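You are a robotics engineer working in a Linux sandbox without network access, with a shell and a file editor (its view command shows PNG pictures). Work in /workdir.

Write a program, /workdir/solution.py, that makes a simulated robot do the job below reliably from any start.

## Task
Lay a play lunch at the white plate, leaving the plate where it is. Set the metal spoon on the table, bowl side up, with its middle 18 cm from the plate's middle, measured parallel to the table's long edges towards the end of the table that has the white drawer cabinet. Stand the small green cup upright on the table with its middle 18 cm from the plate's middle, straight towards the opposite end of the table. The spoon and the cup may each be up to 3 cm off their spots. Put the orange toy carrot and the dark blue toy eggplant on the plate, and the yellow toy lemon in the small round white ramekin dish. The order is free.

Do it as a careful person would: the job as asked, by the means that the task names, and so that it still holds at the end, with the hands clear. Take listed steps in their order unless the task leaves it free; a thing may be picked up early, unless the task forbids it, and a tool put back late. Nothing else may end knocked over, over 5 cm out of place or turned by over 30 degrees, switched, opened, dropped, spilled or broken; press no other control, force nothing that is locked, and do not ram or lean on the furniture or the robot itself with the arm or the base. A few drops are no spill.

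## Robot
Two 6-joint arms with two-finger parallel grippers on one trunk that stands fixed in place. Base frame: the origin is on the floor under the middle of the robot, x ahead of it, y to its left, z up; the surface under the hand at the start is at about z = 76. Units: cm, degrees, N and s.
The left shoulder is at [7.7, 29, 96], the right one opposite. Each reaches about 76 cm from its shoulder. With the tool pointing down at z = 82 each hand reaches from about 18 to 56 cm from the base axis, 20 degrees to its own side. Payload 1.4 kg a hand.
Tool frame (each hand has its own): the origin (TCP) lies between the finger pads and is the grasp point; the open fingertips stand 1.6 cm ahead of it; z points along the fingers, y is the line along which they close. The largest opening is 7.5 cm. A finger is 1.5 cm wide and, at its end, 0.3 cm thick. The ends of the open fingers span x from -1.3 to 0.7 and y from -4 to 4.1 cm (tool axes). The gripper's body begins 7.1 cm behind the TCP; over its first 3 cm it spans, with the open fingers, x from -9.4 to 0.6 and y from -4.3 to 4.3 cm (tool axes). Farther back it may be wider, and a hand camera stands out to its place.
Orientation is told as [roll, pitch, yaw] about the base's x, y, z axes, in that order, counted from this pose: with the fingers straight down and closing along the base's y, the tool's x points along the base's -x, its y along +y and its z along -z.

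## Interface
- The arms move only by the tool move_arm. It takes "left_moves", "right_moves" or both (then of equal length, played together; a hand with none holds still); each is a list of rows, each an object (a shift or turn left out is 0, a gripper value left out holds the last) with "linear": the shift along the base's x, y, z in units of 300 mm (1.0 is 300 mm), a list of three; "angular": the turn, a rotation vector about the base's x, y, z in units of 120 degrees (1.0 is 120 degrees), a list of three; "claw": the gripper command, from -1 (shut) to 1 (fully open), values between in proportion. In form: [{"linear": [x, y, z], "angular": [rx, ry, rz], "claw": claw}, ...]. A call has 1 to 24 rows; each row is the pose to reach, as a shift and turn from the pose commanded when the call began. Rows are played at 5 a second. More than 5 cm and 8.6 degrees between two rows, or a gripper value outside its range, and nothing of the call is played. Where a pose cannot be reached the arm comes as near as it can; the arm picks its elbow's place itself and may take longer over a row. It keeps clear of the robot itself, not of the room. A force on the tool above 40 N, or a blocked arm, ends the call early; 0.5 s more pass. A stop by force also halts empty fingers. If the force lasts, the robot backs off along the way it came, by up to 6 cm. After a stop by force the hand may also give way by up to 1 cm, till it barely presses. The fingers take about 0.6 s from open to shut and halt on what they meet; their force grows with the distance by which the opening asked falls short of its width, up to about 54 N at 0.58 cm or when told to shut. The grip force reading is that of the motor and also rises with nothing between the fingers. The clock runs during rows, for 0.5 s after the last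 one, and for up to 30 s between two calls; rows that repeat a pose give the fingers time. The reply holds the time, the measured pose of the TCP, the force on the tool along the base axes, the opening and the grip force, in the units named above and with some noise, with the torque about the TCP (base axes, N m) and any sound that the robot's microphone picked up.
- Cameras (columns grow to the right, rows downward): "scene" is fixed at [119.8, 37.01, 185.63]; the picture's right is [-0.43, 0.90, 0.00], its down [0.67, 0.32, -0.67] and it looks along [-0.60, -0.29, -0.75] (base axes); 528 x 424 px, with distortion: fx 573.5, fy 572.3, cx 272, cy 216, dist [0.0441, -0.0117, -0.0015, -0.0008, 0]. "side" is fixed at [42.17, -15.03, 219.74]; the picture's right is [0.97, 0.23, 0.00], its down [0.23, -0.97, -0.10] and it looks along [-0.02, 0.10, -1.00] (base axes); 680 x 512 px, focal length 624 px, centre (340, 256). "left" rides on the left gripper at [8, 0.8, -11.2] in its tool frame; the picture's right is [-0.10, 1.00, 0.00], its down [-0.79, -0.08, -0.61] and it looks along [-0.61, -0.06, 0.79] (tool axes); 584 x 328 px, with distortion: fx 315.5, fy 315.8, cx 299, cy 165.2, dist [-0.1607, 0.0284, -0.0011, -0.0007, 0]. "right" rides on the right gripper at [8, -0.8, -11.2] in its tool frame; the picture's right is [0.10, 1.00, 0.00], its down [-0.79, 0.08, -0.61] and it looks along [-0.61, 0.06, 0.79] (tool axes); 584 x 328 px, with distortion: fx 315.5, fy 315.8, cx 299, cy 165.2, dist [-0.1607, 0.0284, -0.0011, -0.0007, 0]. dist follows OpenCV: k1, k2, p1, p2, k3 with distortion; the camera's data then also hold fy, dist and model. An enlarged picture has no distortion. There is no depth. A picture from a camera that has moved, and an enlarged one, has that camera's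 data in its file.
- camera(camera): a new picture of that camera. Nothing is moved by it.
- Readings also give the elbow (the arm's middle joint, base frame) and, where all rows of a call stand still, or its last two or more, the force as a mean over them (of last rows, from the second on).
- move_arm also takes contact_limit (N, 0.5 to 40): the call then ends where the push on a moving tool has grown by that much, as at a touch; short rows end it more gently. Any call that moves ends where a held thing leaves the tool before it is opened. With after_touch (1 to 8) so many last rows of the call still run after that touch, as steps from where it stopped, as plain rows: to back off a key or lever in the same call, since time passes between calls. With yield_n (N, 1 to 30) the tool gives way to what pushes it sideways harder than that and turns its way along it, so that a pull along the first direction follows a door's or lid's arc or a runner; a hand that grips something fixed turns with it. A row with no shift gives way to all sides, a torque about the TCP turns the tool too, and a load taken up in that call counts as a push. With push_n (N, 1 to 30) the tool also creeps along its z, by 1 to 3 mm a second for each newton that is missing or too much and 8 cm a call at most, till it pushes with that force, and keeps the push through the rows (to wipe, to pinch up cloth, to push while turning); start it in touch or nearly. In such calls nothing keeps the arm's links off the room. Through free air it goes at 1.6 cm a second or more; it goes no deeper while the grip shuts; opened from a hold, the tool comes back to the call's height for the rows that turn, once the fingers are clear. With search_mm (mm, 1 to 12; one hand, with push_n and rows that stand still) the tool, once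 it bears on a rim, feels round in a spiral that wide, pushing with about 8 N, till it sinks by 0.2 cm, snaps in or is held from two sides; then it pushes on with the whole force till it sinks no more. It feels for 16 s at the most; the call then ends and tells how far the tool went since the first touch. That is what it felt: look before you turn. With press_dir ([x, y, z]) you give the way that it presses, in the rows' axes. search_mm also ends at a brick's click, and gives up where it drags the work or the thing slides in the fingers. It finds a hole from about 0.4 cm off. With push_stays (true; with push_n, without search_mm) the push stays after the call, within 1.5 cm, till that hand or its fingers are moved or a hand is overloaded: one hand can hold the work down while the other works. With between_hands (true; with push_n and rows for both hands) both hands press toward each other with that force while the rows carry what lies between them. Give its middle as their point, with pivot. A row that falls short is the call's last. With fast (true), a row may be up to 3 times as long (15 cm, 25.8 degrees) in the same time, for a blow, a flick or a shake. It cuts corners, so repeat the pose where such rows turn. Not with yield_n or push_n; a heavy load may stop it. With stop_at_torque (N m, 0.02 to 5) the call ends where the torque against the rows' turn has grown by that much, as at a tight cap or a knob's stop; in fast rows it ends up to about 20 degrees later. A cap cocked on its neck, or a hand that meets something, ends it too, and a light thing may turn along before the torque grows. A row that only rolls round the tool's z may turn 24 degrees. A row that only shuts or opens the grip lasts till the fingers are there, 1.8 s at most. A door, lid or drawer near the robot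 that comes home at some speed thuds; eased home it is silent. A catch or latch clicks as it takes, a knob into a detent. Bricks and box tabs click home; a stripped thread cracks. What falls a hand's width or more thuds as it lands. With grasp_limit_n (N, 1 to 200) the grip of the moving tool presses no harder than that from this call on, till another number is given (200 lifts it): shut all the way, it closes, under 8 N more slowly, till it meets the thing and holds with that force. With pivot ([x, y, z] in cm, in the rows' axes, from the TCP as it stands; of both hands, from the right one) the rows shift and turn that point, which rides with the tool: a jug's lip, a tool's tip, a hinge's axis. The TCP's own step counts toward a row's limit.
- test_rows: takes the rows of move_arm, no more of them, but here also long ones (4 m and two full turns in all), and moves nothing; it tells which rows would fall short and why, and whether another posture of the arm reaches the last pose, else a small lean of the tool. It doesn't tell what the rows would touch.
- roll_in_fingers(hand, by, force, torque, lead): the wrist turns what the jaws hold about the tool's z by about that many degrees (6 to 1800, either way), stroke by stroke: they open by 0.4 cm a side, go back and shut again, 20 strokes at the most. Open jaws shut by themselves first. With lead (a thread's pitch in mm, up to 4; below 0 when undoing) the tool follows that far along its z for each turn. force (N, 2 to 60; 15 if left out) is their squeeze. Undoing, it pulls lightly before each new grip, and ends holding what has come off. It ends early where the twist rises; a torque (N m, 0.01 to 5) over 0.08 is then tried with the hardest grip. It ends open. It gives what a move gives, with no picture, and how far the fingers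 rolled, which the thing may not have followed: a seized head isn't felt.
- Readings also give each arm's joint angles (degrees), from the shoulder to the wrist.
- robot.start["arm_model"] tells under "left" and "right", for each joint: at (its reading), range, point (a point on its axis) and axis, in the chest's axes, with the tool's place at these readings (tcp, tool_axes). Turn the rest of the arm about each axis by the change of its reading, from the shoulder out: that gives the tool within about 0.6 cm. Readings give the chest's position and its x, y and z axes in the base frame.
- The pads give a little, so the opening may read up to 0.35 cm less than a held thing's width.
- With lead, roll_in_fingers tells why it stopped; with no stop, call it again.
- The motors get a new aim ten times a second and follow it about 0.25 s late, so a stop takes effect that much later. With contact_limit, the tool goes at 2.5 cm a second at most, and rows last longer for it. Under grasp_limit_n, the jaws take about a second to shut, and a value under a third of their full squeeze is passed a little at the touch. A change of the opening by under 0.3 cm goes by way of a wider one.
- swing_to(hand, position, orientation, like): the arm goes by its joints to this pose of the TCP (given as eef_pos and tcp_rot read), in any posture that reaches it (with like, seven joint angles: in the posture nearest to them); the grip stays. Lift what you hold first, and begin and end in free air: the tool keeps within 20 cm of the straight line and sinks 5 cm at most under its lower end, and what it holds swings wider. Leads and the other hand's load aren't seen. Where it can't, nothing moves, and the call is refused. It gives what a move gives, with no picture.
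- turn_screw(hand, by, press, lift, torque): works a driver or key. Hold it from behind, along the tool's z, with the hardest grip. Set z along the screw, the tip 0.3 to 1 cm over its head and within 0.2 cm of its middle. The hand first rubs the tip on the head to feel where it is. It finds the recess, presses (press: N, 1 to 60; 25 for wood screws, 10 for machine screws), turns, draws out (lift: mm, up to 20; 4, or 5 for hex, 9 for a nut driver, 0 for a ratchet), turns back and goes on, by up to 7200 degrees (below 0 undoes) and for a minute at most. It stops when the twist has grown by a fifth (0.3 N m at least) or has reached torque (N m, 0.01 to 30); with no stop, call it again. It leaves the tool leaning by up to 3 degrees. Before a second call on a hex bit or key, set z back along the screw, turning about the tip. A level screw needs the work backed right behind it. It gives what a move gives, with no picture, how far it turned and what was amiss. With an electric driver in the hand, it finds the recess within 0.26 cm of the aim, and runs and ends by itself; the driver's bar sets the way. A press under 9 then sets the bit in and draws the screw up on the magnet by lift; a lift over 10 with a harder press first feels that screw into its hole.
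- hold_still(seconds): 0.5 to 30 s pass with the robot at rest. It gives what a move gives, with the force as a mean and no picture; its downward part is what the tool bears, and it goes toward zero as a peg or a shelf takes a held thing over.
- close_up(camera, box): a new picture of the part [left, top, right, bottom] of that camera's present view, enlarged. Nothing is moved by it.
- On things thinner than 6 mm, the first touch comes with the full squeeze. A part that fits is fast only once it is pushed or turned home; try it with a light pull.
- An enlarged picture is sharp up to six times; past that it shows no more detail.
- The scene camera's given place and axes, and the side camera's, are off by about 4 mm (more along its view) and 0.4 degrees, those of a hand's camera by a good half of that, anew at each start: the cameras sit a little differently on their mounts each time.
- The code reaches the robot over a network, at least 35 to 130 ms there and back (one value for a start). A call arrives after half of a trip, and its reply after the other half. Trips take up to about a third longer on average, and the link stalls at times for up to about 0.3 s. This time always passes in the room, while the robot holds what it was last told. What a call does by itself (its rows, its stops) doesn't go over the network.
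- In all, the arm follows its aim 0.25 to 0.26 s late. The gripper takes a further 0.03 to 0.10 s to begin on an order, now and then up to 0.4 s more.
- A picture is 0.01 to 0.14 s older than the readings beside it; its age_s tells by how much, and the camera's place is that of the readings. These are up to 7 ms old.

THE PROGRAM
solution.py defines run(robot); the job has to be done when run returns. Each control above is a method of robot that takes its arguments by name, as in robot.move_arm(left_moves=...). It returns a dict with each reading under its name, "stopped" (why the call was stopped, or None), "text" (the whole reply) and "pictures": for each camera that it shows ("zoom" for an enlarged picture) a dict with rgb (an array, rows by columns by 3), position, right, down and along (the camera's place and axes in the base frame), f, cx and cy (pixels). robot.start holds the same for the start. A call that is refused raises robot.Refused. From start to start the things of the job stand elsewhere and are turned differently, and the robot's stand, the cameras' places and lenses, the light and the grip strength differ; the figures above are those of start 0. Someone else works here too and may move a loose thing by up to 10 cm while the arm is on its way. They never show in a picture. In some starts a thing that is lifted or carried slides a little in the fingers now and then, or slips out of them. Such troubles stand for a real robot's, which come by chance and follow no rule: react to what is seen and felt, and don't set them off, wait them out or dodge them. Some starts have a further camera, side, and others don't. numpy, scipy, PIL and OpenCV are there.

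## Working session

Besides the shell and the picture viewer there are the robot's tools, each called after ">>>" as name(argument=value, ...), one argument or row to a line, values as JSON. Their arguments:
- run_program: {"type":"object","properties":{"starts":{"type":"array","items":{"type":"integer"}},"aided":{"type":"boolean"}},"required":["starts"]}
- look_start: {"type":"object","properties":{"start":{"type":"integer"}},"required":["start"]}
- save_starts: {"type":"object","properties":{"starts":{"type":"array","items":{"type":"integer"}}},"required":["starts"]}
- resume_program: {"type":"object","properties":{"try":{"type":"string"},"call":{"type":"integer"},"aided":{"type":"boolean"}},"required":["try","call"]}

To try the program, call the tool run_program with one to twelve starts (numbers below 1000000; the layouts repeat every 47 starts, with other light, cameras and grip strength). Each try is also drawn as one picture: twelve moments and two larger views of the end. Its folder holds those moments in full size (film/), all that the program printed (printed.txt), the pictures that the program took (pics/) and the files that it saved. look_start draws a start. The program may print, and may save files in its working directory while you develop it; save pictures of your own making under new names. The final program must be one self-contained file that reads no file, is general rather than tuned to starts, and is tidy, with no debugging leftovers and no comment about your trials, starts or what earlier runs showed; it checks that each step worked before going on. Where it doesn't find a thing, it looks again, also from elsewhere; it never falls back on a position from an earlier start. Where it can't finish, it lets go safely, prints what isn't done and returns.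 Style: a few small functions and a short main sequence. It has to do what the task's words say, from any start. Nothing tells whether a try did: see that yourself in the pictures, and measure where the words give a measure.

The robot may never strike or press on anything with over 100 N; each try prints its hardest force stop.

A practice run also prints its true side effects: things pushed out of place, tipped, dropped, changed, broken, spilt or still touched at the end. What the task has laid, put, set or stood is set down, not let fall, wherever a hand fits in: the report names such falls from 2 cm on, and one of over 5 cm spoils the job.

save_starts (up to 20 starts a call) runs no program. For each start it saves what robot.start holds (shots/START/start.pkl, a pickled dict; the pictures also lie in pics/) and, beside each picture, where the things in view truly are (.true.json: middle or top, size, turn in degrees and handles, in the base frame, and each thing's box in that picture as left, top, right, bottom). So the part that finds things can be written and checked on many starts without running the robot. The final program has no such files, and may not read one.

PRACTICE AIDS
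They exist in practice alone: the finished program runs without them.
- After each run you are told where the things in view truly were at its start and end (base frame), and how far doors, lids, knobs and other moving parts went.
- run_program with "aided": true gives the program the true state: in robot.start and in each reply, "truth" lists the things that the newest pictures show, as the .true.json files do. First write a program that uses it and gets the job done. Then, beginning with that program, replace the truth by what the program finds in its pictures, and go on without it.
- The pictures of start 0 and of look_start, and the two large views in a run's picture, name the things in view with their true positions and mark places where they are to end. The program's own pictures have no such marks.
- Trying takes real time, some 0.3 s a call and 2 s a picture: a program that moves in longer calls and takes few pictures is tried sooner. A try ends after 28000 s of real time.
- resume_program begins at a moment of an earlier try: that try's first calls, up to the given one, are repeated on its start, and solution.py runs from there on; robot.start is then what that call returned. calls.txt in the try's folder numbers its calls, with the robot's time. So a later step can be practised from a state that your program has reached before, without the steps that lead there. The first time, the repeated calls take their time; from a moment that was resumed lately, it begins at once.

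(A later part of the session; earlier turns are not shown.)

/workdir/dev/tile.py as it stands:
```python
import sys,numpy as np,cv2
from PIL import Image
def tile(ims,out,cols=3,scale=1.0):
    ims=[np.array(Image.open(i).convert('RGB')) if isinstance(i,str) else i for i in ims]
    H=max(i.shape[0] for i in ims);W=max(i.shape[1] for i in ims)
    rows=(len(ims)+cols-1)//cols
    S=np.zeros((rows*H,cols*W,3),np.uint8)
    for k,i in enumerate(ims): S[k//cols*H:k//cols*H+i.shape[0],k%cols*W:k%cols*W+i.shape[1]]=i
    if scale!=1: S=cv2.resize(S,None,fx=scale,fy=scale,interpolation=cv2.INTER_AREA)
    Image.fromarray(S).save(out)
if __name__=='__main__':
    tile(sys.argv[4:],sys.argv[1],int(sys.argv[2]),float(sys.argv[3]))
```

```bash
cd /workdir/dev; cat src/d_table.py src/e_scene.py
```

```text
# ---------------------------------------------------------------- table and calibration

class Table:
    """The table's rectangle as the views show it. along points to the cabinet's end, if that was seen."""

    def __init__(self, views):
        x, y = np.meshgrid(np.arange(-80.0, 170), np.arange(-170.0, 170))
        points = np.c_[x.ravel(), y.ravel(), np.full(x.size, TABLE_Z)]

        def shown(pick):
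            hits = [view.sample(pick(view) & (1 - view.hidden), points) for view in views]
            return np.any(hits, 0).reshape(x.shape).astype(np.uint8)

        seen, wood = shown(lambda view: 1), shown(lambda view: view.masks["table"])
        top, other = largest_patch(wood, 3).ravel(), (seen > wood).ravel()
        if top.sum() < 500:
            raise Setback("the table is not in view")
        # The right turn of the rectangle is the one that takes in least of what is not wood.
        counts = []
        for angle in np.arange(0, 90, 0.5):
            self.enclose(points[top], angle)
            counts.append((self.margin(points[other]) > 0).sum())
        self.enclose(points[top], np.argmin(counts) / 2)
        on_top = (other & (self.margin(points) > 1)).reshape(x.shape).astype(np.uint8)
        self.clutter = points[cv2.morphologyEx(on_top, cv2.MORPH_OPEN, np.ones((2, 2))).ravel() > 0]
        self.white = points, on_top & shown(lambda view: view.masks["cabinet"])
        self.along = None

    def enclose(self, points, angle):
        self.axes = turn("z", angle)[:3, :2]
        self.low, self.high = np.percentile(points @ self.axes, (0.2, 99.8), axis=0)

    def margin(self, points):
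        """How far points lie inside the table's edge."""
        local = points @ self.axes
        return np.minimum(local - self.low, self.high - local).min(-1)

    def forget_clutter_at(self, things):
        for kind, pose in things.items():
            points = placed(pose, np.vstack(SHAPES[kind].parts))
            radius = 4 + points[:, 2].max() - TABLE_Z
            outline = cv2.convexHull(points[:, :2].astype(np.float32))[:, 0]
            self.clutter = self.clutter[outside_by(self.clutter[:, :2], outline) > radius]

    def find_cabinet(self, dishes):
        points, white = self.white
        for pose in dishes:
            white = white & (length(points - pose[:3, 3]) > 16).reshape(white.shape)
        cabinet = points[largest_patch(white, 5).ravel()]
        long = np.argmax(self.high - self.low)
        if len(cabinet) > 100:
            off_middle = cabinet.mean(0) @ self.axes[:, long] - (self.low + self.high)[long] / 2
            self.along = self.axes[:, long] * np.sign(off_middle)


def largest_patch(mask, least_width):
    _, labels, stats, _ = cv2.connectedComponentsWithStats(
        cv2.morphologyEx(mask, cv2.MORPH_OPEN, np.ones((least_width, least_width))))
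    return labels == 1 + np.argmax(np.r_[stats[1:, cv2.CC_STAT_AREA], 0])


# How large the errors are expected to be. The stand's error shifts both arms alike.
FIXED_CAMERA_ERROR = np.array([0.4, 0.4, 0.8, 0.4, 0.4, 0.4] + [0] * 9)
HAND_CAMERA_ERROR = np.array([0.15, 0.15, 0.15, 0.25, 0.25, 0.25, 0.5, 0.4, 0.6, 3.0, 2.0, 2.5, 0.4, 0.15, 0.15])
STAND_ERROR = np.array([1.0, 1.0, 0.7])


def core_of(kind, pose):
    x, z, _ = SHAPES[kind].core
    return (pose @ (x, 0, z, 1))[..., :3]


def calibration(sightings):
    """The errors of cameras and joints with which all (view, kind, sighting) agree best."""
    views = list({id(view): view for view, _, _ in sightings}.values())
    cameras, kinds = sorted({view.camera for view in views}), sorted({kind for _, kind, _ in sightings})
    spread = np.array([HAND_CAMERA_ERROR if camera in HANDS else FIXED_CAMERA_ERROR for camera in cameras])
    of_view = [views.index(view) for view, _, _ in sightings]
    of_kind = np.array([kinds.index(kind) for _, kind, _ in sightings])
    cores = np.array([core_of(kind, sighting.pose) for _, kind, sighting in sightings])
    rays = np.array([(core - view.pose[:3, 3]) @ view.pose[:3, :3] for core, (view, _, _) in zip(cores, sightings)])
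    trust = np.array([sighting.support * sighting.visible ** 2 for _, _, sighting in sightings])[:, None]
    by_hand = np.array([view.camera in HANDS for view, _, _ in sightings])
    marks = np.array([np.median(cores[of_kind == i, :2], 0) for i in range(len(kinds))])
    levels = [TABLE_Z + SHAPES[kind].core[1] for kind in kinds]

    def errors(unknowns):
        stand = np.r_[np.zeros(12), unknowns[-3:] * STAND_ERROR]
        return dict(zip(cameras, unknowns[:spread.size].reshape(spread.shape) * spread + stand))

    def misfit(unknowns):
        error, (dx, dy, size) = errors(unknowns), unknowns[spread.size:-3].reshape(3, -1)
        eyes = np.array([view.corrected_pose(error[view.camera]) for view in views])[of_view]
        places = np.c_[marks + 5 * np.c_[dx, dy], levels][of_kind]
        expected = np.einsum("ni,nij->nj", places - eyes[:, :3, 3], eyes[:, :3, :3])
        ratio = length(rays) / length(expected)
        sideways = (expected * ratio[:, None] - rays) / np.where(by_hand, 0.1 + 0.003 * length(rays), 0.15)[:, None]
        gaps = np.c_[sideways, by_hand * (ratio - 1 - 0.015 * size[of_kind]) / 0.02] * trust
        return np.r_[(gaps / (1 + (gaps ** 2).sum(1, keepdims=True) / 4) ** 0.3).ravel(), unknowns]

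    return errors(least_squares(misfit, np.zeros(spread.size + 3 * len(kinds) + 3), ftol=1e-4).x)


# ---------------------------------------------------------------- looking

# Postures of a hand, as in Arm.posture. SURVEY and LOOKOUT leave the swing open.
SURVEY = ((26, 100, -5, 0), (44, 93, 10, 60), (30, 102, 20, -25), (44, 93, 10, -60), (27, 102, 10, 30))
LOOKOUT, PARKED = (28, 114, 35), (-50, 25, 101, 10)
SWEEP = ((-35, 26, 100, -5), (5, 26, 100, -5), (45, 26, 100, -5), (30, 30, 102, 20), (-10, *LOOKOUT), (-30, 30, 102, 20))
BEAM = mirrored(*[(x, 41.5, z) for x in (-7, 15.5) for z in (79, 86.5)])
LEAST_SUPPORT = {"plate": 0.6, "ramekin": 0.6, "spoon": 0.6, "carrot": 0.4, "eggplant": 0.4, "lemon": 0.35, "cup": 0.4}
PLATE_PROFILE = ((0, 5.5, 9.6, 10), (0.65, 0.65, 2, 2))
RAMEKIN_PROFILE = ((0, 3, 3.8, 3.95, 4.5), (0.8, 0.8, 1.8, 4.6, 4.6))


class Scene:
    """The robot's arms and cameras, and where the things were last seen."""

    def __init__(self, robot):
        self.robot = robot
        self.arms = {name: Arm(robot, name) for name in HANDS}
        self.fixed = [camera for camera in ("scene", "side") if camera in robot.start["pictures"]]
        self.errors, self.setbacks = {}, Counter()
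        self.things, self.table, self.beam = {}, None, BEAM

    def view(self, camera, box=None):
        if box is None:
            picture = self.robot.camera(camera=camera)["pictures"][camera]
        else:
            picture = self.robot.close_up(camera=camera, box=box)["pictures"]["zoom"]
        return self.corrected(View(camera, picture, self.arms.get(camera)))

    def corrected(self, view):
        view.pose = view.corrected_pose(self.errors.get(view.camera, NO_ERROR))
        return view

    def close_up(self, view, kind, pose):
        size = np.array(view.hidden.shape[::-1])
        half = view.scale(pose) * (14 if kind in ("plate", "spoon") else 9) * size / size[1]
        middle = np.clip(view.project(pose[None, :3, 3])[0], half, size - half)
        return self.view(view.camera, np.r_[middle - half, middle + half].tolist())

    def in_the_way(self, view, kind):
        """The part of a view whose colours could be taken for this thing."""
        hidden = view.off_table * (kind not in ("carrot", "lemon", "cup"))
        if not view.arm:
            hidden = hidden | view.cover([self.beam], np.eye(4))
        for other in {"ramekin": ("plate",), "spoon": DISHES + LOOSE[:-1]}.get(kind, ()):
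            if other in self.things:
                hidden = hidden | grown(view.cover(solid(other), self.things[other]), 2)
        return hidden

    def level(self, points):
        """Height of the table, or of the plate or ramekin on it, under these points."""
        heights = [np.interp(length(points[..., :2] - self.things[dish][:2, 3]), *profile, right=0)
                   for dish, profile in zip(DISHES, (PLATE_PROFILE, RAMEKIN_PROFILE)) if dish in self.things]
        return TABLE_Z + np.max(heights + [0 * points[..., 0]], 0)

    def goal(self, kind):
        """Where a thing is to go, or None if that is not known."""
        dish = self.things.get("ramekin" if kind == "lemon" else "plate")
        way = {"spoon": SETTING_GAP, "cup": -SETTING_GAP}.get(kind)
        if dish is None or way and self.table.along is None:
            return None
        return shift(*dish[:2, 3] + (way * self.table.along[:2] if way else 0), TABLE_Z)

    def search(self, view, kind, near=None, within=np.inf, freedom=ON_TABLE):
        """What looks like a thing in a view; likelier first, given the pose near which it is expected."""
        def plausible(pose):
            reach = min(length(pose[:2, 3] - arm.base[:2]) for arm in self.arms.values())
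            return reach < 78 and self.table.margin(pose[:3, 3]) > -4 and away(pose) < within

        def away(pose):
            return 0 if near is None else apart(pose, near)

        found = candidates(view, kind, plausible, freedom, self.in_the_way(view, kind))
        return sorted(found, key=lambda sighting: min(away(sighting.pose) / 40, 0.6) - sighting.support)

    def refine(self, view, kind, pose, bands=WIDE_BANDS[1:]):
        """Fit a thing again, lying on whatever is under it."""
        level = TABLE_Z if kind in DISHES else min(self.level(core_of(kind, pose)), TABLE_Z + 1.3)
        return fit(view, kind, shift(z=level - pose[2, 3]) @ pose, ON_TABLE, self.in_the_way(view, kind), bands)

    def find(self, kind, view):
        """A thing's best sighting and its view. A fixed camera checks each guess in a close-up."""
        last, results = self.things.get(kind), []
        for guess in [sighting.pose for sighting in self.search(view, kind, last)[:3]] + [last] * (last is not None):
            close = view if view.arm else self.close_up(view, kind, guess)
            for rough in self.search(close, kind, guess, 12)[:1]:
                sighting = self.refine(close, kind, rough.pose)
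                if convincing(kind, sighting) and (sighting.support > 0.9 or last is not None and apart(last, guess) < 3):
                    return close, sighting
                results.append((close, sighting))
        return max((result for result in results if convincing(kind, result[1])),
                   key=lambda result: result[1].support, default=None)

    def look(self, camera, kinds):
        """Update the things that a camera finds; gives their (view, kind, sighting)."""
        view, found = self.view(camera), []
        for kind in kinds:
            if result := self.find(kind, view):
                self.things[kind] = result[1].pose
                found.append((result[0], kind, result[1]))
        return found

    def sight(self, view, kind):
        """A thing's pose as a hand's camera shows it from close by; None if it is not about where it was."""
        expected, hidden = self.things[kind], self.in_the_way(view, kind)
        for other in set(LOOSE) & set(self.things):
            if view.scale(expected) < view.scale(self.things[other]) < view.lens[0, 0] / 5:
                hidden = hidden | view.cover(SHAPES[other].parts, self.things[other])
        sighting = fit(view, kind, expected, NEARLY_ON_TABLE, hidden)
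        note("target", kind=kind, pose=sighting.pose, expected=expected, support=sighting.support, visible=sighting.visible, view=view.pose)
        distance, angle = changes(expected, sighting.pose)
        pose = shift(*distance) @ expected if SHAPES[kind].round else sighting.pose
        if sighting.support < 0.5 or sighting.visible < 0.3 or length(distance) > 3 or length(changes(expected, pose)[1]) > 30:
            return None
        # One picture leaves the depth open: of the places on the ray, take the likeliest.
        ray, weight = core_of(kind, pose) - view.pose[:3, 3], np.array([1, 1, 3])
        return shift(*-ray * (distance @ (weight * ray)) / (ray @ (weight * ray))) @ pose

    def viewpoints(self, arm):
        """Postures from which the hand's camera sees the most things, and the table's far ends."""
        marks, chosen = np.reshape([pose[:3, 3] for pose in self.things.values()], (-1, 3)), []
        for style in SURVEY:
            postures = np.array([arm.posture(swing, *style) for swing in range(-60, 61, 10)])
            x, y, z = np.moveaxis(placed(np.linalg.inv(arm.forward(postures) @ arm.camera), marks), -1, 0)
            inside = np.min([0.9 * z - abs(x), 0.5 * z - abs(y), abs(x) - 0.7 * y - 0.05 * z], 0) / abs(z)
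            safe = (style[0] <= 30) | self.over_table(arm, postures)
            chosen += [postures[np.argmax(np.clip(inside, 0, 0.15).sum(1) + safe)]] * int(safe.any())
        inward, outward, sideways = (arm.posture(swing, *LOOKOUT) for swing in (25, -45, -90))
        return chosen + [inward, outward] + [sideways] * int(self.over_table(arm, sideways, 10))

    def over_table(self, arm, joints, margin=0):
        return self.table.margin(arm.forward(joints)[..., :3, 3]) > margin

    def calibrate(self, fixed_sightings, hand_views):
        """First from a wide search in the hands' views, then from fits where the things now should be."""
        marks = [kind for kind in self.things if kind != "spoon"]
        for wide in (True, False, False):
            sightings = [(view, kind, sighting) for view, kind, sighting in fixed_sightings if kind in marks]
            for view, kind in product(hand_views, marks):
                pose = self.things[kind]
                if wide:
                    found = self.search(view, kind, pose, 12, ROUGHLY_ON_TABLE)[:1]
                else:
                    found = [fit(view, kind, pose, ROUGHLY_ON_TABLE, self.in_the_way(view, kind))]
                sightings += [(view, kind, s) for s in found if s.support > 0.7 and s.visible > 0.55]
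            self.errors.update(calibration(sightings))
            for view in hand_views:
                self.corrected(view)
            fixed_sightings = [(self.corrected(view), kind, self.refine(view, kind, sighting.pose, WIDE_BANDS))
                               for view, kind, sighting in fixed_sightings]
            self.things.update({kind: sighting.pose for _, kind, sighting in fixed_sightings[::-1]})
        self.beam = BEAM + np.mean([self.errors.get(name, NO_ERROR)[12:] for name in HANDS], 0)


def convincing(kind, sighting):
    return sighting.support > LEAST_SUPPORT[kind] and sighting.visible > 0.35


def solid(kind):
    """A thing's parts with what its outline leaves out: the dishes' sides, the underside of the spoon's bowl."""
    parts = SHAPES[kind].parts
    if kind in DISHES:
        return [np.vstack([parts[0], parts[0] * (0.9, 0.9, 0)])]
    return parts + [mirrored((6.3, 0.3, 0))] * (kind == "spoon")
```

```bash
cd /workdir/dev; cat src/f_plan.py
```

```text
# ---------------------------------------------------------------- planning

# x, z: where the pads take the thing; width: its width there; gap: how much wider the fingers
# open to let go; surface: height of what it is to lie on; slack: how far from its goal it may be put.
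Grip = namedtuple("Grip", "x z width gap surface slack")
GRIPS = {"carrot": Grip(1.7, 1.6, 3.9, 1.2, 0.65, 4.6), "eggplant": Grip(1.2, 1.3, 3.0, 1.2, 0.65, 4.6),
         "lemon": Grip(0, 2.6, 5.1, 0.6, 0.8, 0), "cup": Grip(0, 3.9, 6.0, 1.5, 0, 1.2),
         "spoon": Grip(-1.5, 1.0, 0.8, 1.6, 0, 1.2)}
PAD = np.array([-0.3, 0, 0.6])
HAND_CAMERA = mirrored(*[(x, 2.3, z) for x in (7.4, 10.3) for z in (-10.8, -13.8)])
TILTS = (-20, -10, 0, 10, 20, 30, 38, 44, 50, 55, 60)
STANDOFF, HOPELESS = 7.5, 100.0
Plan = namedtuple("Plan", "arm stance hold opening places")


class Relief:
    """The heights of all that a hand must keep clear of, apart from one thing."""
    CELL, CORNER, SIZE = 0.25, np.array([-50, -120]), (680, 960)

    def __init__(self, scene, without=None):
        grid = np.stack(np.indices(self.SIZE), -1) * self.CELL + self.CORNER
        heights = scene.level(grid).astype(np.float32)
        clutter = scene.table.clutter
        blocks = [scene.beam] + [rings("z", (0, 14, 6)) + arm.base for arm in scene.arms.values()]
        blocks += [placed(pose, part) for kind, pose in scene.things.items()
                   if kind not in DISHES + (without,) for part in SHAPES[kind].parts]
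        heights[self.cells(clutter)] = TABLE_Z + 4
        for block in blocks:
            outline = cv2.convexHull(np.stack(self.cells(block)[::-1], 1).astype(np.int32))
            heights = np.maximum(heights, cv2.fillConvexPoly(np.zeros_like(heights), outline, block[:, 2].max()))
        self.widened = {cells: cv2.dilate(heights, cv2.getStructuringElement(cv2.MORPH_ELLIPSE, (2 * cells + 1,) * 2))
                        for cells in (0, 2, 4, 10)}

    def cells(self, points):
        index = np.round((points[..., :2] - self.CORNER) / self.CELL).astype(int)
        return tuple(np.clip(index[..., i], 0, self.SIZE[i] - 1) for i in (0, 1))

    def lift(self, poses, points, margin=0.0):
        """How far points must rise at each pose to clear all that lies within margin of them."""
        points = placed(poses, points)
        return (self.widened[round(margin / self.CELL)][self.cells(points)] - points[..., 2]).max(-1)


def hand_points(opening):
    return np.vstack(gripper_parts(opening) + [HAND_CAMERA])


def thing_points(kind):
    return np.vstack([part[::3] if len(part) > 36 else part for part in solid(kind)])


def awkwardness(scene, arm, tools):
    """The cost of tool poses: joints near their ends, a stretched or leaning arm, a wrist off the table."""
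    joints = arm.inverse(tools)
    room = np.minimum(joints - arm.low, arm.high - joints)
    wrist = (tools @ (0, 0, -20, 1))[..., :3]
    astray = np.minimum(-scene.table.margin(wrist) - 3, length(wrist[..., :2] - arm.base[:2]) - 28) > 0
    return (3 * np.exp(-room / 9).sum(-1) + 3 * np.exp(-room[..., 2] / 18) + ((joints[..., 4] - 90) / 30) ** 2
            + (joints[..., 5] / 150) ** 2 + 6 * astray + HOPELESS * (room.min(-1) < 3))


def holds(kind):
    """Tool poses in the thing's frame for taking it, with their costs."""
    grip = GRIPS[kind]
    side, tilt = np.array(list(product((0, 180) if kind in VEGETABLES + ("spoon",) else (0,), TILTS))).T
    tools = shift(grip.x, 0, grip.z) @ turn("z", side) @ turn("y", 180 - tilt) @ shift(*-PAD)
    lowest = placed(tools, gripper_parts(0)[0])[..., 2].min(-1)
    return shift(z=np.maximum((0.1 if kind == "spoon" else 0.3) - lowest, 0)) @ tools, ((tilt - 15) / 35) ** 2


def stances(kind):
    """The turns that leave a thing's shape as it is."""
    return turn("z", np.arange(0, 360, {"cup": 15, "lemon": 180}.get(kind, 360)))


def openings(kind):
    """How wide the fingers may stand on the way in, each with its cost."""
    return {min(GRIPS[kind].width + spare, FULL_OPENING): cost for spare, cost in ((1.5, 4), (2.8, 0))}


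def pick_costs(scene, relief, arm, tools, opening):
    backs = tools[..., None, :, :] @ shift(z=-np.linspace(0, STANDOFF, 4))
    crowded = [relief.lift(backs, hand_points(opening), margin).max(-1) > 0.1 for margin in (0, 0.5, 1)]
    return (awkwardness(scene, arm, backs).max(-1) + np.tensordot((HOPELESS, 5, 1.5), crowded, 1)
            + 2 * np.maximum(relief.lift(tools, HAND_CAMERA, 1) + 1, 0))


def goal_places(scene, kind):
    """The poses in which a thing would lie as asked, their costs, and the surface's height."""
    grip, goal = GRIPS[kind], scene.goal(kind)
    steps = np.linspace(-grip.slack, grip.slack, 7 if kind in VEGETABLES else 5 if grip.slack else 1)
    x, y, yaw = np.array([row for row in product(steps, steps, range(0, 360, 10))
                          if np.hypot(*row[:2]) <= grip.slack]).T
    poses = goal @ turn("z", yaw) @ shift(x, y)
    if kind in VEGETABLES:
        # Each leaves half of the plate to the other.
        costs = 0.8 * (abs(y) - 3) ** 2 + 0.15 * x ** 2
    else:
        costs = 3 * (x ** 2 + y ** 2)
    if kind == "spoon":
        costs = costs + 3 * (poses[:, :3, 0] @ scene.table.along) ** 2
    return poses, costs, grip.surface


def free_places(scene, around, radius, step):
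    """Poses on the bare table, well inside its edge."""
    steps = np.arange(-radius, radius + 0.1, step)
    x, y, yaw = np.array(list(product(steps, steps, range(0, 360, 30)))).T
    poses = shift(around[0] + x, around[1] + y, TABLE_Z) @ turn("z", yaw)
    poses = poses[scene.table.margin(poses[:, :3, 3]) > 8]
    return poses, 0.02 * length(poses[:, :2, 3] - around[:2]), 0.0


def put_options(scene, relief, arm, kind, hold, places, near=None):
    """The best tool poses for setting a thing down that is held so, with their costs."""
    poses, costs, surface = places
    grip, body = GRIPS[kind], thing_points(kind)
    pitches = np.array([0, -6, 6, -12, 12] if kind in VEGETABLES else [0, -5, 5] if kind == "spoon" else [0])
    pitched = turn("y", pitches)
    pitched = shift(z=surface - placed(pitched, body)[..., 2].min(-1)) @ pitched
    things = (poses[:, None] @ pitched).reshape(-1, 4, 4)
    costs = (costs[:, None] + abs(pitches) / 5 + 4 * abs(pitched[:, 2, 3] - surface)).ravel() + awkwardness(scene, arm, things @ hold)
    if near is not None:
        distance, angle = changes(near, things @ hold)
        costs = costs + 0.3 * length(distance[:, :2]) + length(angle) / 15
    best = np.argsort(costs)[:700]
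    things, costs, hand = things[best], costs[best], hand_points(grip.width + grip.gap)
    rest, brush = (np.maximum(relief.lift(things, body, margin), 0) for margin in (0, 1))
    clear, clearer = (np.maximum(relief.lift(things @ hold, hand, margin) + 0.1 * bool(surface), rest) for margin in (0, 0.5))
    clear = np.maximum(clear, relief.lift(things @ hold, HAND_CAMERA, 1) + 0.4)
    costs = (costs + 4 * clear + np.minimum(np.maximum(clearer - clear, 0), 2) + np.minimum(brush - rest, 3)
             + HOPELESS * ((rest > (0.8 if surface else 0.05)) | (clear > (1.3 if surface else 0.3))))
    return shift(z=clear) @ things @ hold, costs


def plans(scene, kind):
    """Ways to bring a thing to its goal, best first; by way of a spot in between where that is far easier."""
    relief, goal, options = Relief(scene, kind), goal_places(scene, kind), []
    for arm, (hold, cost) in product(scene.arms.values(), list(zip(*holds(kind)))):
        put = put_options(scene, relief, arm, kind, hold, goal)[1].min()
        for opening, extra in openings(kind).items():
            picks = cost + extra + pick_costs(scene, relief, arm, scene.things[kind] @ stances(kind) @ hold, opening)
            options.append((picks.min(), put, Plan(arm, stances(kind)[picks.argmin()], hold, opening, None)))
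    ranked = [(pick + put, plan) for pick, put, plan in options]
    if min(cost for cost, _ in ranked) > 18:
        ranked += relay_plans(scene, relief, kind, options)
    return [(cost, plan) for cost, plan in sorted(ranked, key=lambda option: option[0]) if cost < HOPELESS]


def relay_plans(scene, relief, kind, options):
    poses, _, _ = free_places(scene, (scene.things[kind] + scene.goal(kind))[:3, 3] / 2, 24, 6)
    poses = poses[relief.lift(poses, thing_points(kind), 2.5) < 0.05]
    if not len(poses):
        return []
    onward = np.min([min(put, 40) + pick_costs(scene, relief, plan.arm, poses @ plan.hold, plan.opening)
                     for _, put, plan in sorted(options, key=lambda option: option[1])[:8]], 0)
    places = poses, onward + 11, 0.0
    return [(pick + put_options(scene, relief, plan.arm, kind, plan.hold, places)[1].min(), plan._replace(places=places))
            for pick, _, plan in sorted(options, key=lambda option: option[0])[:6]]


def route(relief, arm, start, end, points, clearance):
    """Joint angles from start to end that keep the points clear: round tall things rather than over them."""
    tools, part = arm.forward(np.linspace(start, end, 40)), np.linspace(0, 1, 40)
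    tools[:, 2, 3] = np.linspace(*tools[[0, -1], 2, 3], len(tools))
    bulges = np.array(list(product((0, -5, 5, -10, 10), repeat=2)))
    tools = shift(*bulges.T[..., None] * np.sin(np.pi * part)) @ tools
    near_end = np.minimum(apart(tools, tools[:, :1]), apart(tools, tools[:, -1:])) < 3
    lifts = np.where(near_end, relief.lift(tools, points, 1), relief.lift(tools, points, 2.5))
    lifts = np.clip(lifts + clearance, 0, 15)
    tools[..., 2, 3] = np.max((tools[..., 2, 3] + lifts)[:, None] - apart(tools[:, :, None], tools[:, None]), -1)
    joints = arm.inverse(tools)
    strain = np.maximum(np.maximum(arm.low + 3 - joints, joints - arm.high + 3), 0).max((1, 2))
    best = np.argmin(lifts.max(1) + 2 * lifts.mean(1) + 0.25 * length(bulges) + 2 * strain)
    return np.vstack([np.clip(joints[best], arm.low, arm.high - 2), end])
```

```bash
cd /workdir/dev; cat src/g_act.py src/z_debug.py; cat build.sh ed.py ev.py sh.py rp.py vf.py hv2.py
```

```text
# ---------------------------------------------------------------- handling

def choose(scene, kinds):
    """The next thing to move and the plan for it: the given order, unless a later thing is much easier.

    With each setback a thing has had, one more of its best plans loses its lead.
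    """
    options = []
    for rank, kind in enumerate(kinds):
        options += [(cost + 5 * rank + 3 * scene.setbacks[kind] + 3 * (place < scene.setbacks[kind]), kind, plan)
                    for place, (cost, plan) in enumerate(plans(scene, kind)[:8])]
        if options and min(cost for cost, _, _ in options) < 5 * rank + 8:
            break
    for _, kind, plan in sorted(options, key=lambda option: option[0]):
        if rehearse(scene, kind, plan):
            return kind, plan
    return None, None


def grasp_pose(scene, kind, plan):
    return scene.things[kind] @ plan.stance @ plan.hold


def put_pose(scene, kind, plan, near=None):
    places = plan.places or goal_places(scene, kind)
    tools, costs = put_options(scene, Relief(scene, kind), plan.arm, kind, plan.hold, places, near)
    if costs.min() > HOPELESS:
        raise Setback(f"there is no way to set the {kind} down")
    return tools[costs.argmin()]


def rehearse(scene, kind, plan):
    """Whether the robot's own check passes the whole of a plan."""
    grasp, put, up = grasp_pose(scene, kind, plan), put_pose(scene, kind, plan), shift(z=5)
    poses = np.array([grasp @ shift(z=-STANDOFF), grasp, up @ grasp, up @ put, put])
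    return plan.arm.can_follow(np.vstack([plan.arm.joints, plan.arm.inverse(poses)]))


def travel(relief, arm, end, load=(), clearance=5.0, pace=4.0):
    points = np.vstack([hand_points(arm.opening or arm.width), *load])
    arm.follow(route(relief, arm, arm.goal + arm.offset, end, points, clearance), pace)


def rise(arm, height):
    arm.go_straight(shift(z=height) @ arm.pose, pace=1.5)


def holding(arm, kind):
    return arm.opening == 0 and 0.5 * GRIPS[kind].width - 0.15 < arm.width < 1.15 * GRIPS[kind].width + 0.5


def check_hold(arm, kind):
    if not holding(arm, kind):
        raise Setback(f"the {kind} is not in the fingers")


def pick(scene, kind, plan):
    arm = plan.arm
    arm.opening = plan.opening
    travel(Relief(scene), arm, arm.inverse(grasp_pose(scene, kind, plan) @ shift(z=-STANDOFF)), clearance=3)
    for back in (4.2, 1):
        pose = scene.sight(scene.view(arm.name), kind)
        if pose is None:
            raise Setback(f"the {kind} is not where it was")
        arm.reach(pose @ plan.stance @ plan.hold @ shift(z=-back), pace=1.2)
    arm.reach(pose @ plan.stance @ plan.hold, pace=0.25)
    note("reach", kind=kind, error=(arm.pose - pose @ plan.stance @ plan.hold)[:3, 3].round(2))
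    if arm.shortfall > 0.7:
        raise Setback(f"the fingers are blocked on the way to the {kind}")
    arm.grip(0)
    note("grip", kind=kind, width=arm.width, tool=arm.pose, short=arm.shortfall)
    check_hold(arm, kind)
    rise(arm, 2)
    note("lifted", kind=kind, view=scene.view(arm.name) and None, dz=round((arm.pose - grasp_pose(scene, kind, plan))[2, 3], 2))
    check_hold(arm, kind)


def hover(scene, kind, plan, target):
    """Carry the held thing, low over the table, to just above a tool pose."""
    relief, load = Relief(scene, kind), placed(np.linalg.inv(plan.hold), thing_points(kind))
    above = shift(z=max(relief.lift(target, load, 2.5), 0) + 1.4) @ target
    travel(relief, plan.arm, plan.arm.inverse(above), [load], clearance=1.8, pace=3)
    plan.arm.settle(0.4)
    check_hold(plan.arm, kind)


def check_dish(scene, kind, plan):
    """Follow the dish that a thing is bound for, in case it has been moved."""
    arm, dish = plan.arm, "ramekin" if kind == "lemon" else "plate"
    note("carried", kind=kind, view=scene.view(arm.name) and None, width=arm.width)
    if dish == "ramekin":
        view = scene.view(arm.name)
        view.hidden |= grown(view.cover(SHAPES[kind].parts, arm.pose @ np.linalg.inv(plan.hold)), 8)
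        if (pose := scene.sight(view, dish)) is not None:
            scene.things[dish] = pose
            return
    if any(scene.view(camera).bare_share(dish, scene.things[dish]) > 0.12 for camera in scene.fixed):
        note("bare")
        if not any(scene.look(camera, [dish]) for camera in scene.fixed):
            raise Setback(f"the {dish} is not where it was")


def carry(scene, kind, plan):
    """Bring the held thing above its place; gives the tool pose for setting it down."""
    target = put_pose(scene, kind, plan)
    for _ in range(3):
        hover(scene, kind, plan, target)
        check_dish(scene, kind, plan)
        previous, target = target, put_pose(scene, kind, plan, near=target)
        if apart(previous, target) < 1.5 and length(changes(previous, target)[1]) < 15:
            return target
    raise Setback(f"the place for the {kind} keeps changing")


def set_down(scene, kind, plan, target):
    arm = plan.arm
    arm.reach(shift(z=max(arm.pose[2, 3] - target[2, 3] - 0.4, 0)) @ target, pace=0.8)
    arm.reach(target, pace=0.35)
    scene.things[kind] = arm.pose @ np.linalg.inv(plan.hold)
    note("put", kind=kind, pose=scene.things[kind], target=target, tool=arm.pose, short=arm.shortfall)
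    arm.grip(arm.width + GRIPS[kind].gap + 0.2)


def withdraw(scene, arm):
    """Let go of whatever is in the fingers, lift the hand clear and park it."""
    for _ in range(3):
        with suppress(Setback):
            if arm.opening == 0:
                arm.grip(arm.width + 1)
            rise(arm, 6)
            travel(Relief(scene), arm, arm.posture(*PARKED))
            return
    raise Setback(f"the {arm.name} arm cannot draw back")


def move_thing(scene, kind, plan):
    """Move one thing. After a setback, what is still held goes back to where it came from."""
    try:
        pick(scene, kind, plan)
        set_down(scene, kind, plan, carry(scene, kind, plan))
    except Setback as setback:
        print("Setback:", setback)
        note("setback", text=str(setback)[:90])
        scene.setbacks[kind] += 1
        if holding(plan.arm, kind):
            with suppress(Setback):
                hover(scene, kind, plan, grasp_pose(scene, kind, plan))
                set_down(scene, kind, plan, grasp_pose(scene, kind, plan))
    withdraw(scene, plan.arm)


# ---------------------------------------------------------------- the job

def tour(arm, postures):
    """Take the hand through these postures, pausing at each, and park it."""
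    try:
        for posture in postures:
            with suppress(Setback):
                arm.follow([posture])
            yield arm.name
    finally:
        arm.follow([arm.posture(*PARKED)])


def sweep(scene):
    """Both hands look about in turn; gives a camera's name at each stop."""
    for arm in scene.arms.values():
        yield from tour(arm, [arm.posture(*style) for style in SWEEP])


def find_table(scene, views):
    scene.table = Table(views)
    scene.table.find_cabinet([scene.things[dish] for dish in DISHES if dish in scene.things])


def survey(scene):
    """Find the things and the table, and calibrate cameras and arms on them."""
    for arm in scene.arms.values():
        arm.opening = 0.4
        arm.follow([arm.posture(*PARKED)])
    fixed_views, hand_views = [scene.view(camera) for camera in scene.fixed], []
    find_table(scene, fixed_views)
    sightings = scene.look(scene.fixed[0], DISHES + LOOSE)
    for arm in scene.arms.values():
        hand_views += map(scene.view, tour(arm, scene.viewpoints(arm)))
    scene.calibrate(sightings, hand_views)
    views = [scene.corrected(view) for view in fixed_views] + hand_views
    find_table(scene, views)
    if scene.table.along is None:
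        find_table(scene, views + [scene.view(camera) for camera in sweep(scene)])
    for name, arm in scene.arms.items():
        arm.correct(scene.errors.pop(name, NO_ERROR))
    note('things1', things=dict(scene.things), arms={n:(a.base,a.offset,a.camera) for n,a in scene.arms.items()}, errors=dict(scene.errors), table=dict(vars(scene.table), white=None))


def take_stock(scene):
    """Look the table over. What one camera misses is looked for by the next, last by the hands."""
    missing = list(DISHES + LOOSE)
    with closing(sweep(scene)) as hand_cameras:
        for camera in chain(scene.fixed, hand_cameras):
            for _, kind, _ in scene.look(camera, missing):
                missing.remove(kind)
            note("look", things=dict(scene.things), found=[k for k in DISHES + LOOSE if k not in missing], camera=camera)
            if not missing:
                break
    scene.table.forget_clutter_at(scene.things)
    return [kind for kind in LOOSE if kind not in missing]


def in_place(scene, kind):
    goal, points = scene.goal(kind), placed(scene.things[kind], thing_points(kind))
    if goal is None:
        return False
    if kind in VEGETABLES:
        return length(points[:, :2] - goal[:2, 3]).max() < 10.3
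    if kind == "lemon":
        return apart(scene.things[kind], goal) < 2.8
    return apart(scene.things[kind], goal) < 2.2 and scene.level(points).max() == TABLE_Z


def run(robot):
    scene, done = Scene(robot), []
    try:
        survey(scene)
        for turns_left in reversed(range(MOST_TURNS)):
            seen = take_stock(scene)
            done = [kind for kind in seen if in_place(scene, kind)]
            kind, plan = choose(scene, [kind for kind in seen if kind not in done and scene.goal(kind) is not None])
            if plan is None or not turns_left:
                break
            note("plan", kind=kind, arm=plan.arm.name, hold=plan.hold, relay=plan.places is not None)
            move_thing(scene, kind, plan)
    except (Setback, robot.Refused) as trouble:
        print("Cannot go on:", trouble)
    undone = [kind for kind in LOOSE if kind not in done]
    print("Not done: " + ", ".join(undone) if undone else "The lunch is laid.")


# ---- development only
import pickle as _pickle, time as _time, traceback as _tb
_LOG = []
NO_SIDE = True
def _pack(reply):
    out = dict(reply)
    out["pictures"] = {c: dict(p, rgb=cv2.imencode(".png", p["rgb"])[1]) for c, p in reply.get("pictures", {}).items()}
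    return out
class _Recorder:
    def __init__(self, robot):
        self.robot, self.start, self.Refused = robot, robot.start, robot.Refused
        if NO_SIDE:
            self.start = dict(robot.start, pictures={c: p for c, p in robot.start["pictures"].items() if c != "side"})
        _LOG.append(("start", {}, _pack(robot.start)))
    def __getattr__(self, name):
        def call(**kw):
            reply = getattr(self.robot, name)(**kw)
            _LOG.append((name, kw, _pack(reply)))
            return reply
        return call
def note(tag, **kw):
    _LOG.append(("note", dict(kw, tag=tag), {}))
_run = run
def run(robot):
    t0 = _time.time()
    try:
        _run(_Recorder(robot))
    except Exception:
        print(_tb.format_exc()[-1500:])
    print("real", round(_time.time() - t0), "cpu", round(_time.process_time()), "calls", len(_LOG))
    _pickle.dump(_LOG, open("log.pkl", "wb"))
#!/bin/bash
cd /workdir/dev; cat src/[a-z]_*.py > ../solution.py; python3 -m py_compile ../solution.py && wc -l ../solution.py
def sub(f,a,b,n=1):
    f='/workdir/dev/src/'+f;s=open(f).read();assert a in s,(f,a);open(f,'w').write(s.replace(a,b,n))
def between(f,a,b,new):
    f='/workdir/dev/src/'+f;s=open(f).read();i=s.index(a);j=s.index(b,i) if b else len(s);open(f,'w').write(s[:i]+new+s[j:])
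# outcome of aided runs, from the truth in the logs
from lg import *
for run in sys.argv[1:]:
    L=pickle.load(open(f'/workdir/runs/{run}/log.pkl','rb'));T={};T0=None;falls=[];sb=[];F=0;looks=[];sup={}
    for i,(n,kw,r) in enumerate(L):
        for x in r.get('truth',[]) or []: T[x['name']]=x
        if kw.get('tag')=='things1': T0=dict(T)
        if kw.get('tag')=='setback': sb.append((i,kw['text'][:22] if 'left the' not in str(L[i-1][2].get('stopped')) else 'SLIP'))
        if kw.get('tag')=='look' and (kw['camera']!='scene' or len(kw['found'])<7): looks.append((i,kw['camera'],[k for k in NAMES if k not in kw['found']]))
        if kw.get('tag')=='put': falls.append((kw['kind'],T[NAMES[kw['kind']]]['centre'][2]))
        if kw.get('tag')=='target': sup[kw['kind']]=min(sup.get(kw['kind'],1),kw['support'])
    c=lambda k,T=T:np.array(T[NAMES[k]]['centre']);a=np.radians(T['work table']['yaw']);u=np.array([np.cos(a),np.sin(a),0]);d=lambda v:np.hypot(*v[:2])
    print(run[4:],'spoon %.1f cup %.1f car %.1f egg %.1f lem %.1f plate %.1f ram %.1f'%(d(c('spoon')-c('plate')-18*u),d(c('cup')-c('plate')+18*u),d(c('carrot')-c('plate')),d(c('eggplant')-c('plate')),d(c('lemon')-c('ramekin')),d(c('plate')-c('plate',T0)),d(c('ramekin')-c('ramekin',T0))),
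      'falls',[f'{k[:3]}{z-c(k)[2]:.1f}' for k,z in falls if z-c(k)[2]>0.6],'weak',[f'{k[:3]}{s:.2f}' for k,s in sup.items() if s<0.75],sb or '',looks[:3] or '')
# summary of a run's log: notes with errors against the truth (if aided)
from lg import *
from scipy.spatial.transform import Rotation
np.set_printoptions(precision=2,suppress=True,linewidth=200)
def rawlog(run): return pickle.load(open(f'/workdir/runs/{run}/log.pkl','rb'))
for run in sys.argv[1:]:
    L=rawlog(run);truth={};t=0;print('=====',run)
    on=False
    for i,(n,kw,r) in enumerate(L):
        for x in r.get('truth',[]) or []: truth[x['name']]=x
        t=r.get('time_s',t)
        if n=='move_arm' and (r['stopped'] or 'sound' in r['text'].lower() or 'heard' in r['text'].lower()): print(i,t,'  STOP/SOUND',r['stopped'],[l for l in r['text'].split('\n') if 'sound' in l.lower() or 'heard' in l.lower()])
        if n!='note': continue
        tag=kw['tag']
        if tag in('target','hold','dish'):
            p,e=kw['pose'],kw['expected'];d=p[:3,3]-e[:3,3]
            rv=Rotation.from_matrix(e[:3,:3].T@p[:3,:3]).as_rotvec(degrees=True)
            tr=truth.get(NAMES[kw['kind']],{})
            print(i,t,'  ',tag,kw['kind'],'at',p[:3,3],'d',d,'rot',rv.round(0),'sup %.2f vis %.2f'%(kw['support'],kw['visible']),'w',kw.get('width',''),'true',tr.get('centre'))
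        elif tag=='plan': h=kw['hold'];print(i,t,'PLAN',kw['kind'],kw['arm'],'tilt',round(np.degrees(np.arccos(-h[2,2]))),'relay' if kw['relay'] else '')
        elif tag=='grip': print(i,t,'   grip w',kw['width'],'tool',kw['tool'][:3,3],'short %.2f'%kw['short'])
        elif tag=='put': print(i,t,'   put',kw['pose'][:3,3],'short %.2f'%kw['short'],'true',truth.get(NAMES[kw['kind']],{}).get('centre'))
        elif tag=='look': print(i,t,'look',kw.get('camera'),'missing',[k for k in NAMES if k not in kw['found']])
        elif tag!='things1': print(i,t,tag,{k:v for k,v in kw.items() if k!='tag'})
# rebuild a Scene (after calibration) from a log
from lg import *
exec(source(*'abcdef'))
def draw(v,rgb,kind,pose,hidden=None):
    im=rgb.copy()
    if hidden is not None: im[hidden>0]=(im[hidden>0]*0.5+(0,0,100)).astype(np.uint8)
    cv2.drawContours(im,[c[:,None] for c in contours(v.masks[kind])],-1,(255,0,255),1)
    if pose is not None: cv2.drawContours(im,[c[:,None] for c in contours(v.cover(SHAPES[kind].parts,pose))],-1,(0,255,255),1)
    return im
def rebuild(L,upto=None):
    r=R();r.start=L[0][2];sc=Scene(r)
    for i,(n,kw,rep) in enumerate(L[:upto]):
        if n=='move_arm':
            for a in sc.arms.values(): a.take(rep)
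        if kw.get('tag')=='things1':
            for h,(b,o,c) in kw['arms'].items(): a=sc.arms[h];a.base,a.offset,a.camera=b,o,c
            sc.errors=kw['errors'];sc.table=Table.__new__(Table);vars(sc.table).update(kw['table'])
        if 'things' in kw: sc.things=dict(kw['things'])
    return sc
def view_at(sc,L,i):
    n,kw,rep=L[i];p=list(rep['pictures'].values())[0]
    v=sc.corrected(View(kw['camera'],p,sc.arms.get(kw['camera'])))
    return v,cv2.undistort(p['rgb'],v.lens,np.array(p.get('dist',np.zeros(5)),float))
# vf.py RUN:i ... draws the fit noted at index i
from rp import *
ims=[]
for a in sys.argv[1:]:
    run,idx=a.split(':');L=readlog(run)
    for i in map(int,idx.split(',')):
        kw=L[i][1];sc=rebuild(L,i);v,rgb=view_at(sc,L,i-1);ims.append(draw(v,rgb,kw['kind'],kw['pose'],v.hidden|sc.in_the_way(v,kw['kind'])))
tile(ims,'/tmp/a.png',2 if len(ims)<5 else 3)
# tile hand pictures at given log indices: hv2.py OUT RUN:i,i,i ...
from lg import *
ims=[]
for a in sys.argv[2:]:
    run,idx=a.split(':');L=readlog(run)
    for i in map(int,idx.split(',')):
        while not L[i][2].get('pictures'): i-=1
        im=list(L[i][2]['pictures'].values())[0]['rgb'][:,:,::-1].copy()
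        cv2.putText(im,f'{run[4:]}:{i}',(4,16),0,0.55,(0,255,0),2);ims.append(im)
H=max(i.shape[0] for i in ims);W=max(i.shape[1] for i in ims);n=3 if len(ims)>4 else 2
out=np.zeros((H*((len(ims)+n-1)//n),W*n,3),np.uint8)
for k,im in enumerate(ims): out[H*(k//n):H*(k//n)+im.shape[0],W*(k%n):W*(k%n)+im.shape[1]]=im
cv2.imwrite(sys.argv[1],out)
```

```bash
cd /workdir/dev; cat lg.py; python3 sh.py 012_start58 | cut -c1-220 | head -120; ls ../runs/012_start58 ../runs/012_start58/film
```

```text
import pickle,cv2,numpy as np,glob,sys,time
from tile import tile
NAMES={'spoon':'spoon','cup':'small play cup','carrot':'toy carrot','plate':'side plate','eggplant':'toy eggplant','lemon':'toy lemon','ramekin':'ramekin'}
def readlog(run):
    L=pickle.load(open(f'/workdir/runs/{run}/log.pkl','rb'))
    for n,kw,r in L:
        for p in r.get('pictures',{}).values(): p['rgb']=cv2.imdecode(p['rgb'],1)
    return L
def source(*parts): return ''.join(open(f).read() for f in sorted(glob.glob('/workdir/dev/src/[a-y]_*.py')) if not parts or f.split('/')[-1][0] in parts)
class R:
    class Refused(Exception): pass
def yaw(p): return np.degrees(np.arctan2(p[1,0],p[0,0]))
===== 012_start58
62 54.9 look scene missing ['plate']
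65 84.7 look left missing ['plate']
68 86.7 look left missing ['plate']
71 88.7 look left missing ['plate']
74 90.3 look left missing []
77 93.5 PLAN carrot right tilt 0 
80 99.3    target carrot at [ 31.76 -11.35  76.03] d [-0.37 -0.01  0.03] rot [-0. -0. -1.] sup 0.89 vis 1.00 w  true [32.8, -11.8, 78.0]
83 100.9    target carrot at [ 31.73 -11.38  76.03] d [-0.4  -0.04  0.03] rot [-0. -0. -1.] sup 0.90 vis 1.00 w  true [32.8, -11.8, 78.0]
87 105.6 reach {'kind': 'carrot', 'error': array([ 0.09, -0.1 ,  0.09])}
89 107.6    grip w 3.86 tool [ 30.3  -13.03  78.05] short 0.28
92 108.7 lifted {'kind': 'carrot', 'view': None, 'dz': np.float64(1.79)}
95 113.8 carried {'kind': 'carrot', 'view': None, 'width': 3.86}
101 121.3    put [ 46.   -50.98  76.87] short 0.18 true [47.4, -50.6, 78.9]
119 127.0 look scene missing ['plate']
122 135.6 look left missing ['plate']
125 137.6 look left missing ['plate']
128 139.6 look left missing ['plate']
131 141.2 look left missing []
134 144.4 PLAN eggplant right tilt 20 
137 149.8    target eggplant at [ 40.99 -13.61  76.15] d [-0.1  -0.06  0.15] rot [ 0. -0.  0.] sup 1.00 vis 0.88 w  true [41.9, -13.8, 77.6]
141 152.5    target eggplant at [ 40.93 -13.66  76.07] d [-0.16 -0.11  0.07] rot [ 0. -0.  0.] sup 1.00 vis 0.94 w  true [41.9, -13.8, 77.6]
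145 156.6 reach {'kind': 'eggplant', 'error': array([ 0.15, -0.07, -0.08])}
147 158.6    grip w 3.03 tool [ 42.05 -13.31  77.93] short 0.36
150 159.6 lifted {'kind': 'eggplant', 'view': None, 'dz': np.float64(1.64)}
154 164.7 carried {'kind': 'eggplant', 'view': None, 'width': 3.03}
158 171.0    put [ 52.03 -49.69  76.67] short 0.11 true [53.1, -48.7, 78.2]
176 177.1 look scene missing ['plate', 'eggplant']
179 186.8 look left missing ['plate', 'eggplant']
182 188.8 look left missing ['plate', 'eggplant']
185 190.7 look left missing ['plate', 'eggplant']
188 192.3 look left missing []
191 195.9 PLAN lemon right tilt 20 
194 200.1    target lemon at [ -3.31 -53.87  76.3 ] d [-0.92 -0.72  0.3 ] rot [-0.  0. -1.] sup 0.86 vis 1.00 w  true [-1.6, -53.8, 78.5]
198 202.9    target lemon at [ -2.09 -52.92  76.24] d [0.31 0.23 0.24] rot [-0.  0.  8.] sup 0.45 vis 1.00 w  true [-1.6, -53.8, 78.5]
199 202.9 setback {'text': 'the lemon is not where it was'}
215 208.4 look scene missing ['plate']
218 218.2 look left missing ['plate']
221 220.2 look left missing ['plate']
224 222.2 look left missing ['plate']
227 223.8 look left missing []
230 227.0 PLAN eggplant right tilt 30 
233 232.0    target eggplant at [ 63.85 -52.66  76.  ] d [0. 0. 0.] rot [0. 0. 0.] sup 0.00 vis 0.00 w  true [53.1, -48.7, 78.2]
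234 232.0 setback {'text': 'the eggplant is not where it was'}
251 238.0 look scene missing ['plate']
254 247.9 look left missing ['plate']
257 249.9 look left missing ['plate']
260 251.9 look left missing ['plate']
263 253.5 look left missing []
266 256.7 PLAN cup right tilt 30 
269 264.6    target cup at [44.58  1.59 75.99] d [ 0.21  0.3  -0.  ] rot [ 0.  0. -1.] sup 0.96 vis 1.00 w  true [45.4, 1.3, 79.0]
273 267.3    target cup at [44.49  1.58 76.02] d [0.12 0.29 0.02] rot [ 0.  0. -3.] sup 0.95 vis 1.00 w  true [45.4, 1.3, 79.0]
278 272.5 reach {'kind': 'cup', 'error': array([-0.06,  0.03, -0.12])}
280 274.1    grip w 5.92 tool [44.03  1.17 80.27] short 0.12
283 275.1 lifted {'kind': 'cup', 'view': None, 'dz': np.float64(1.97)}
286 280.4 carried {'kind': 'cup', 'view': None, 'width': 5.92}
294 288.5    put [ 61.63 -38.57  75.92] short 0.20 true [62.8, -37.9, 79.0]
312 295.1 look scene missing ['plate', 'eggplant']
315 303.9 look left missing ['plate', 'eggplant']
318 305.9 look left missing ['plate', 'eggplant']
321 307.9 look left missing ['plate', 'eggplant']
324 309.5 look left missing []
327 313.3 PLAN spoon right tilt 0 
330 318.5    target spoon at [ 22.94 -42.5   75.87] d [ 3.25 -0.89 -0.13] rot [-0.  0. 11.] sup 0.24 vis 0.95 w  true [29.0, -34.1, 76.9]
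331 318.5 setback {'text': 'the spoon is not where it was'}
348 323.3 look scene missing ['plate', 'eggplant']
351 332.7 look left missing ['plate', 'eggplant']
354 334.7 look left missing ['plate', 'eggplant']
357 336.8 look left missing ['plate', 'eggplant']
360 338.4 look left missing []
363 342.2 PLAN lemon right tilt 10 
366 348.0    target lemon at [ -3.14 -53.81  76.44] d [-0.75 -0.66  0.44] rot [ 0.  0. -4.] sup 1.00 vis 1.00 w  true [-1.6, -53.8, 78.5]
369 349.8    target lemon at [ -3.17 -53.67  76.5 ] d [-0.78 -0.52  0.5 ] rot [  0.   0. -10.] sup 0.87 vis 1.00 w  true [-1.6, -53.8, 78.5]
372 353.0 reach {'kind': 'lemon', 'error': array([0.07, 0.03, 0.04])}
374 354.9    grip w 5.07 tool [ -2.81 -53.39  79.26] short 0.30
377 355.9 lifted {'kind': 'lemon', 'view': None, 'dz': np.float64(2.05)}
380 359.6 carried {'kind': 'lemon', 'view': None, 'width': 5.07}
382 359.6    target ramekin at [  0.79 -65.49  76.45] d [-0.89 -0.67  0.45] rot [ 0.  0. -3.] sup 1.00 vis 0.60 w  true [2.6, -65.5, 78.3]
385 364.9    put [  0.82 -65.58  77.14] short 0.07 true [2.8, -65.8, 79.5]
402 370.7 look scene missing ['plate', 'eggplant']
405 379.5 look left missing ['plate', 'eggplant']
408 381.5 look left missing ['plate', 'eggplant']
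411 383.5 look left missing ['plate', 'eggplant']
414 385.1 look left missing []
417 388.8 PLAN spoon right tilt 0 
420 393.7    target spoon at [ 23.29 -42.37  75.91] d [ 3.68 -0.75 -0.09] rot [-0.  0. 12.] sup 0.27 vis 0.96 w  true [29.0, -34.1, 76.9]
421 393.7 setback {'text': 'the spoon is not where it was'}
437 398.1 look scene missing ['plate', 'eggplant']
440 406.9 look left missing ['plate', 'eggplant']
443 408.9 look left missing ['plate', 'eggplant']
446 410.9 look left missing ['plate', 'eggplant']
449 412.5 look left missing []
452 416.3 PLAN spoon right tilt 0 
455 421.0    target spoon at [ 23.19 -42.49  75.98] d [ 3.6  -0.88 -0.02] rot [-0.  0. 13.] sup 0.23 vis 0.96 w  true [29.0, -34.1, 76.9]
456 421.0 setback {'text': 'the spoon is not where it was'}
473 425.7 look scene missing ['plate', 'eggplant']
476 434.8 look left missing ['plate', 'eggplant']
479 436.8 look left missing ['plate', 'eggplant']
482 438.8 look left missing ['plate', 'eggplant']
485 440.4 look left missing []
488 444.0 PLAN spoon right tilt 0 
491 448.8    target spoon at [ 23.2  -42.38  75.94] d [ 3.62 -0.78 -0.06] rot [-0.  0. 12.] sup 0.25 vis 0.95 w  true [29.0, -34.1, 76.9]
492 448.8 setback {'text': 'the spoon is not where it was'}
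509 453.2 look scene missing ['plate', 'eggplant']
512 462.8 look left missing ['plate', 'eggplant']
515 464.8 look left missing ['plate', 'eggplant']
518 466.9 look left missing ['plate', 'eggplant']
521 468.5 look left missing []
524 472.2 PLAN spoon right tilt 0 
527 477.4    target spoon at [ 23.12 -42.45  75.88] d [ 3.53 -0.84 -0.12] rot [-0.  0. 12.] sup 0.28 vis 0.97 w  true [29.0, -34.1, 76.9]
528 477.4 setback {'text': 'the spoon is not where it was'}
545 481.9 look scene missing ['plate']
548 492.3 look left missing ['plate']
551 494.3 look left missing ['plate']
554 496.3 look left missing ['plate']
557 497.9 look left missing []
560 501.1 PLAN spoon right tilt 0 
563 508.8    target spoon at [ 23.26 -41.65  75.93] d [ 3.58 -0.04 -0.07] rot [-0.  0.  7.] sup 0.17 vis 0.88 w  true [29.0, -34.1, 76.9]
564 508.8 setback {'text': 'the spoon is not where it was'}
581 513.4 look scene missing ['plate']
../runs/012_start58:
calls.txt
film
film.png
log.pkl
pics
printed.txt
solution.py

../runs/012_start58/film:
00_0s.png
01_28s.png
02_95s.png
03_127s.png
04_187s.png
05_252s.png
06_361s.png
07_449s.png
08_509s.png
09_545s.png
10_656s.png
11_739s.png
```

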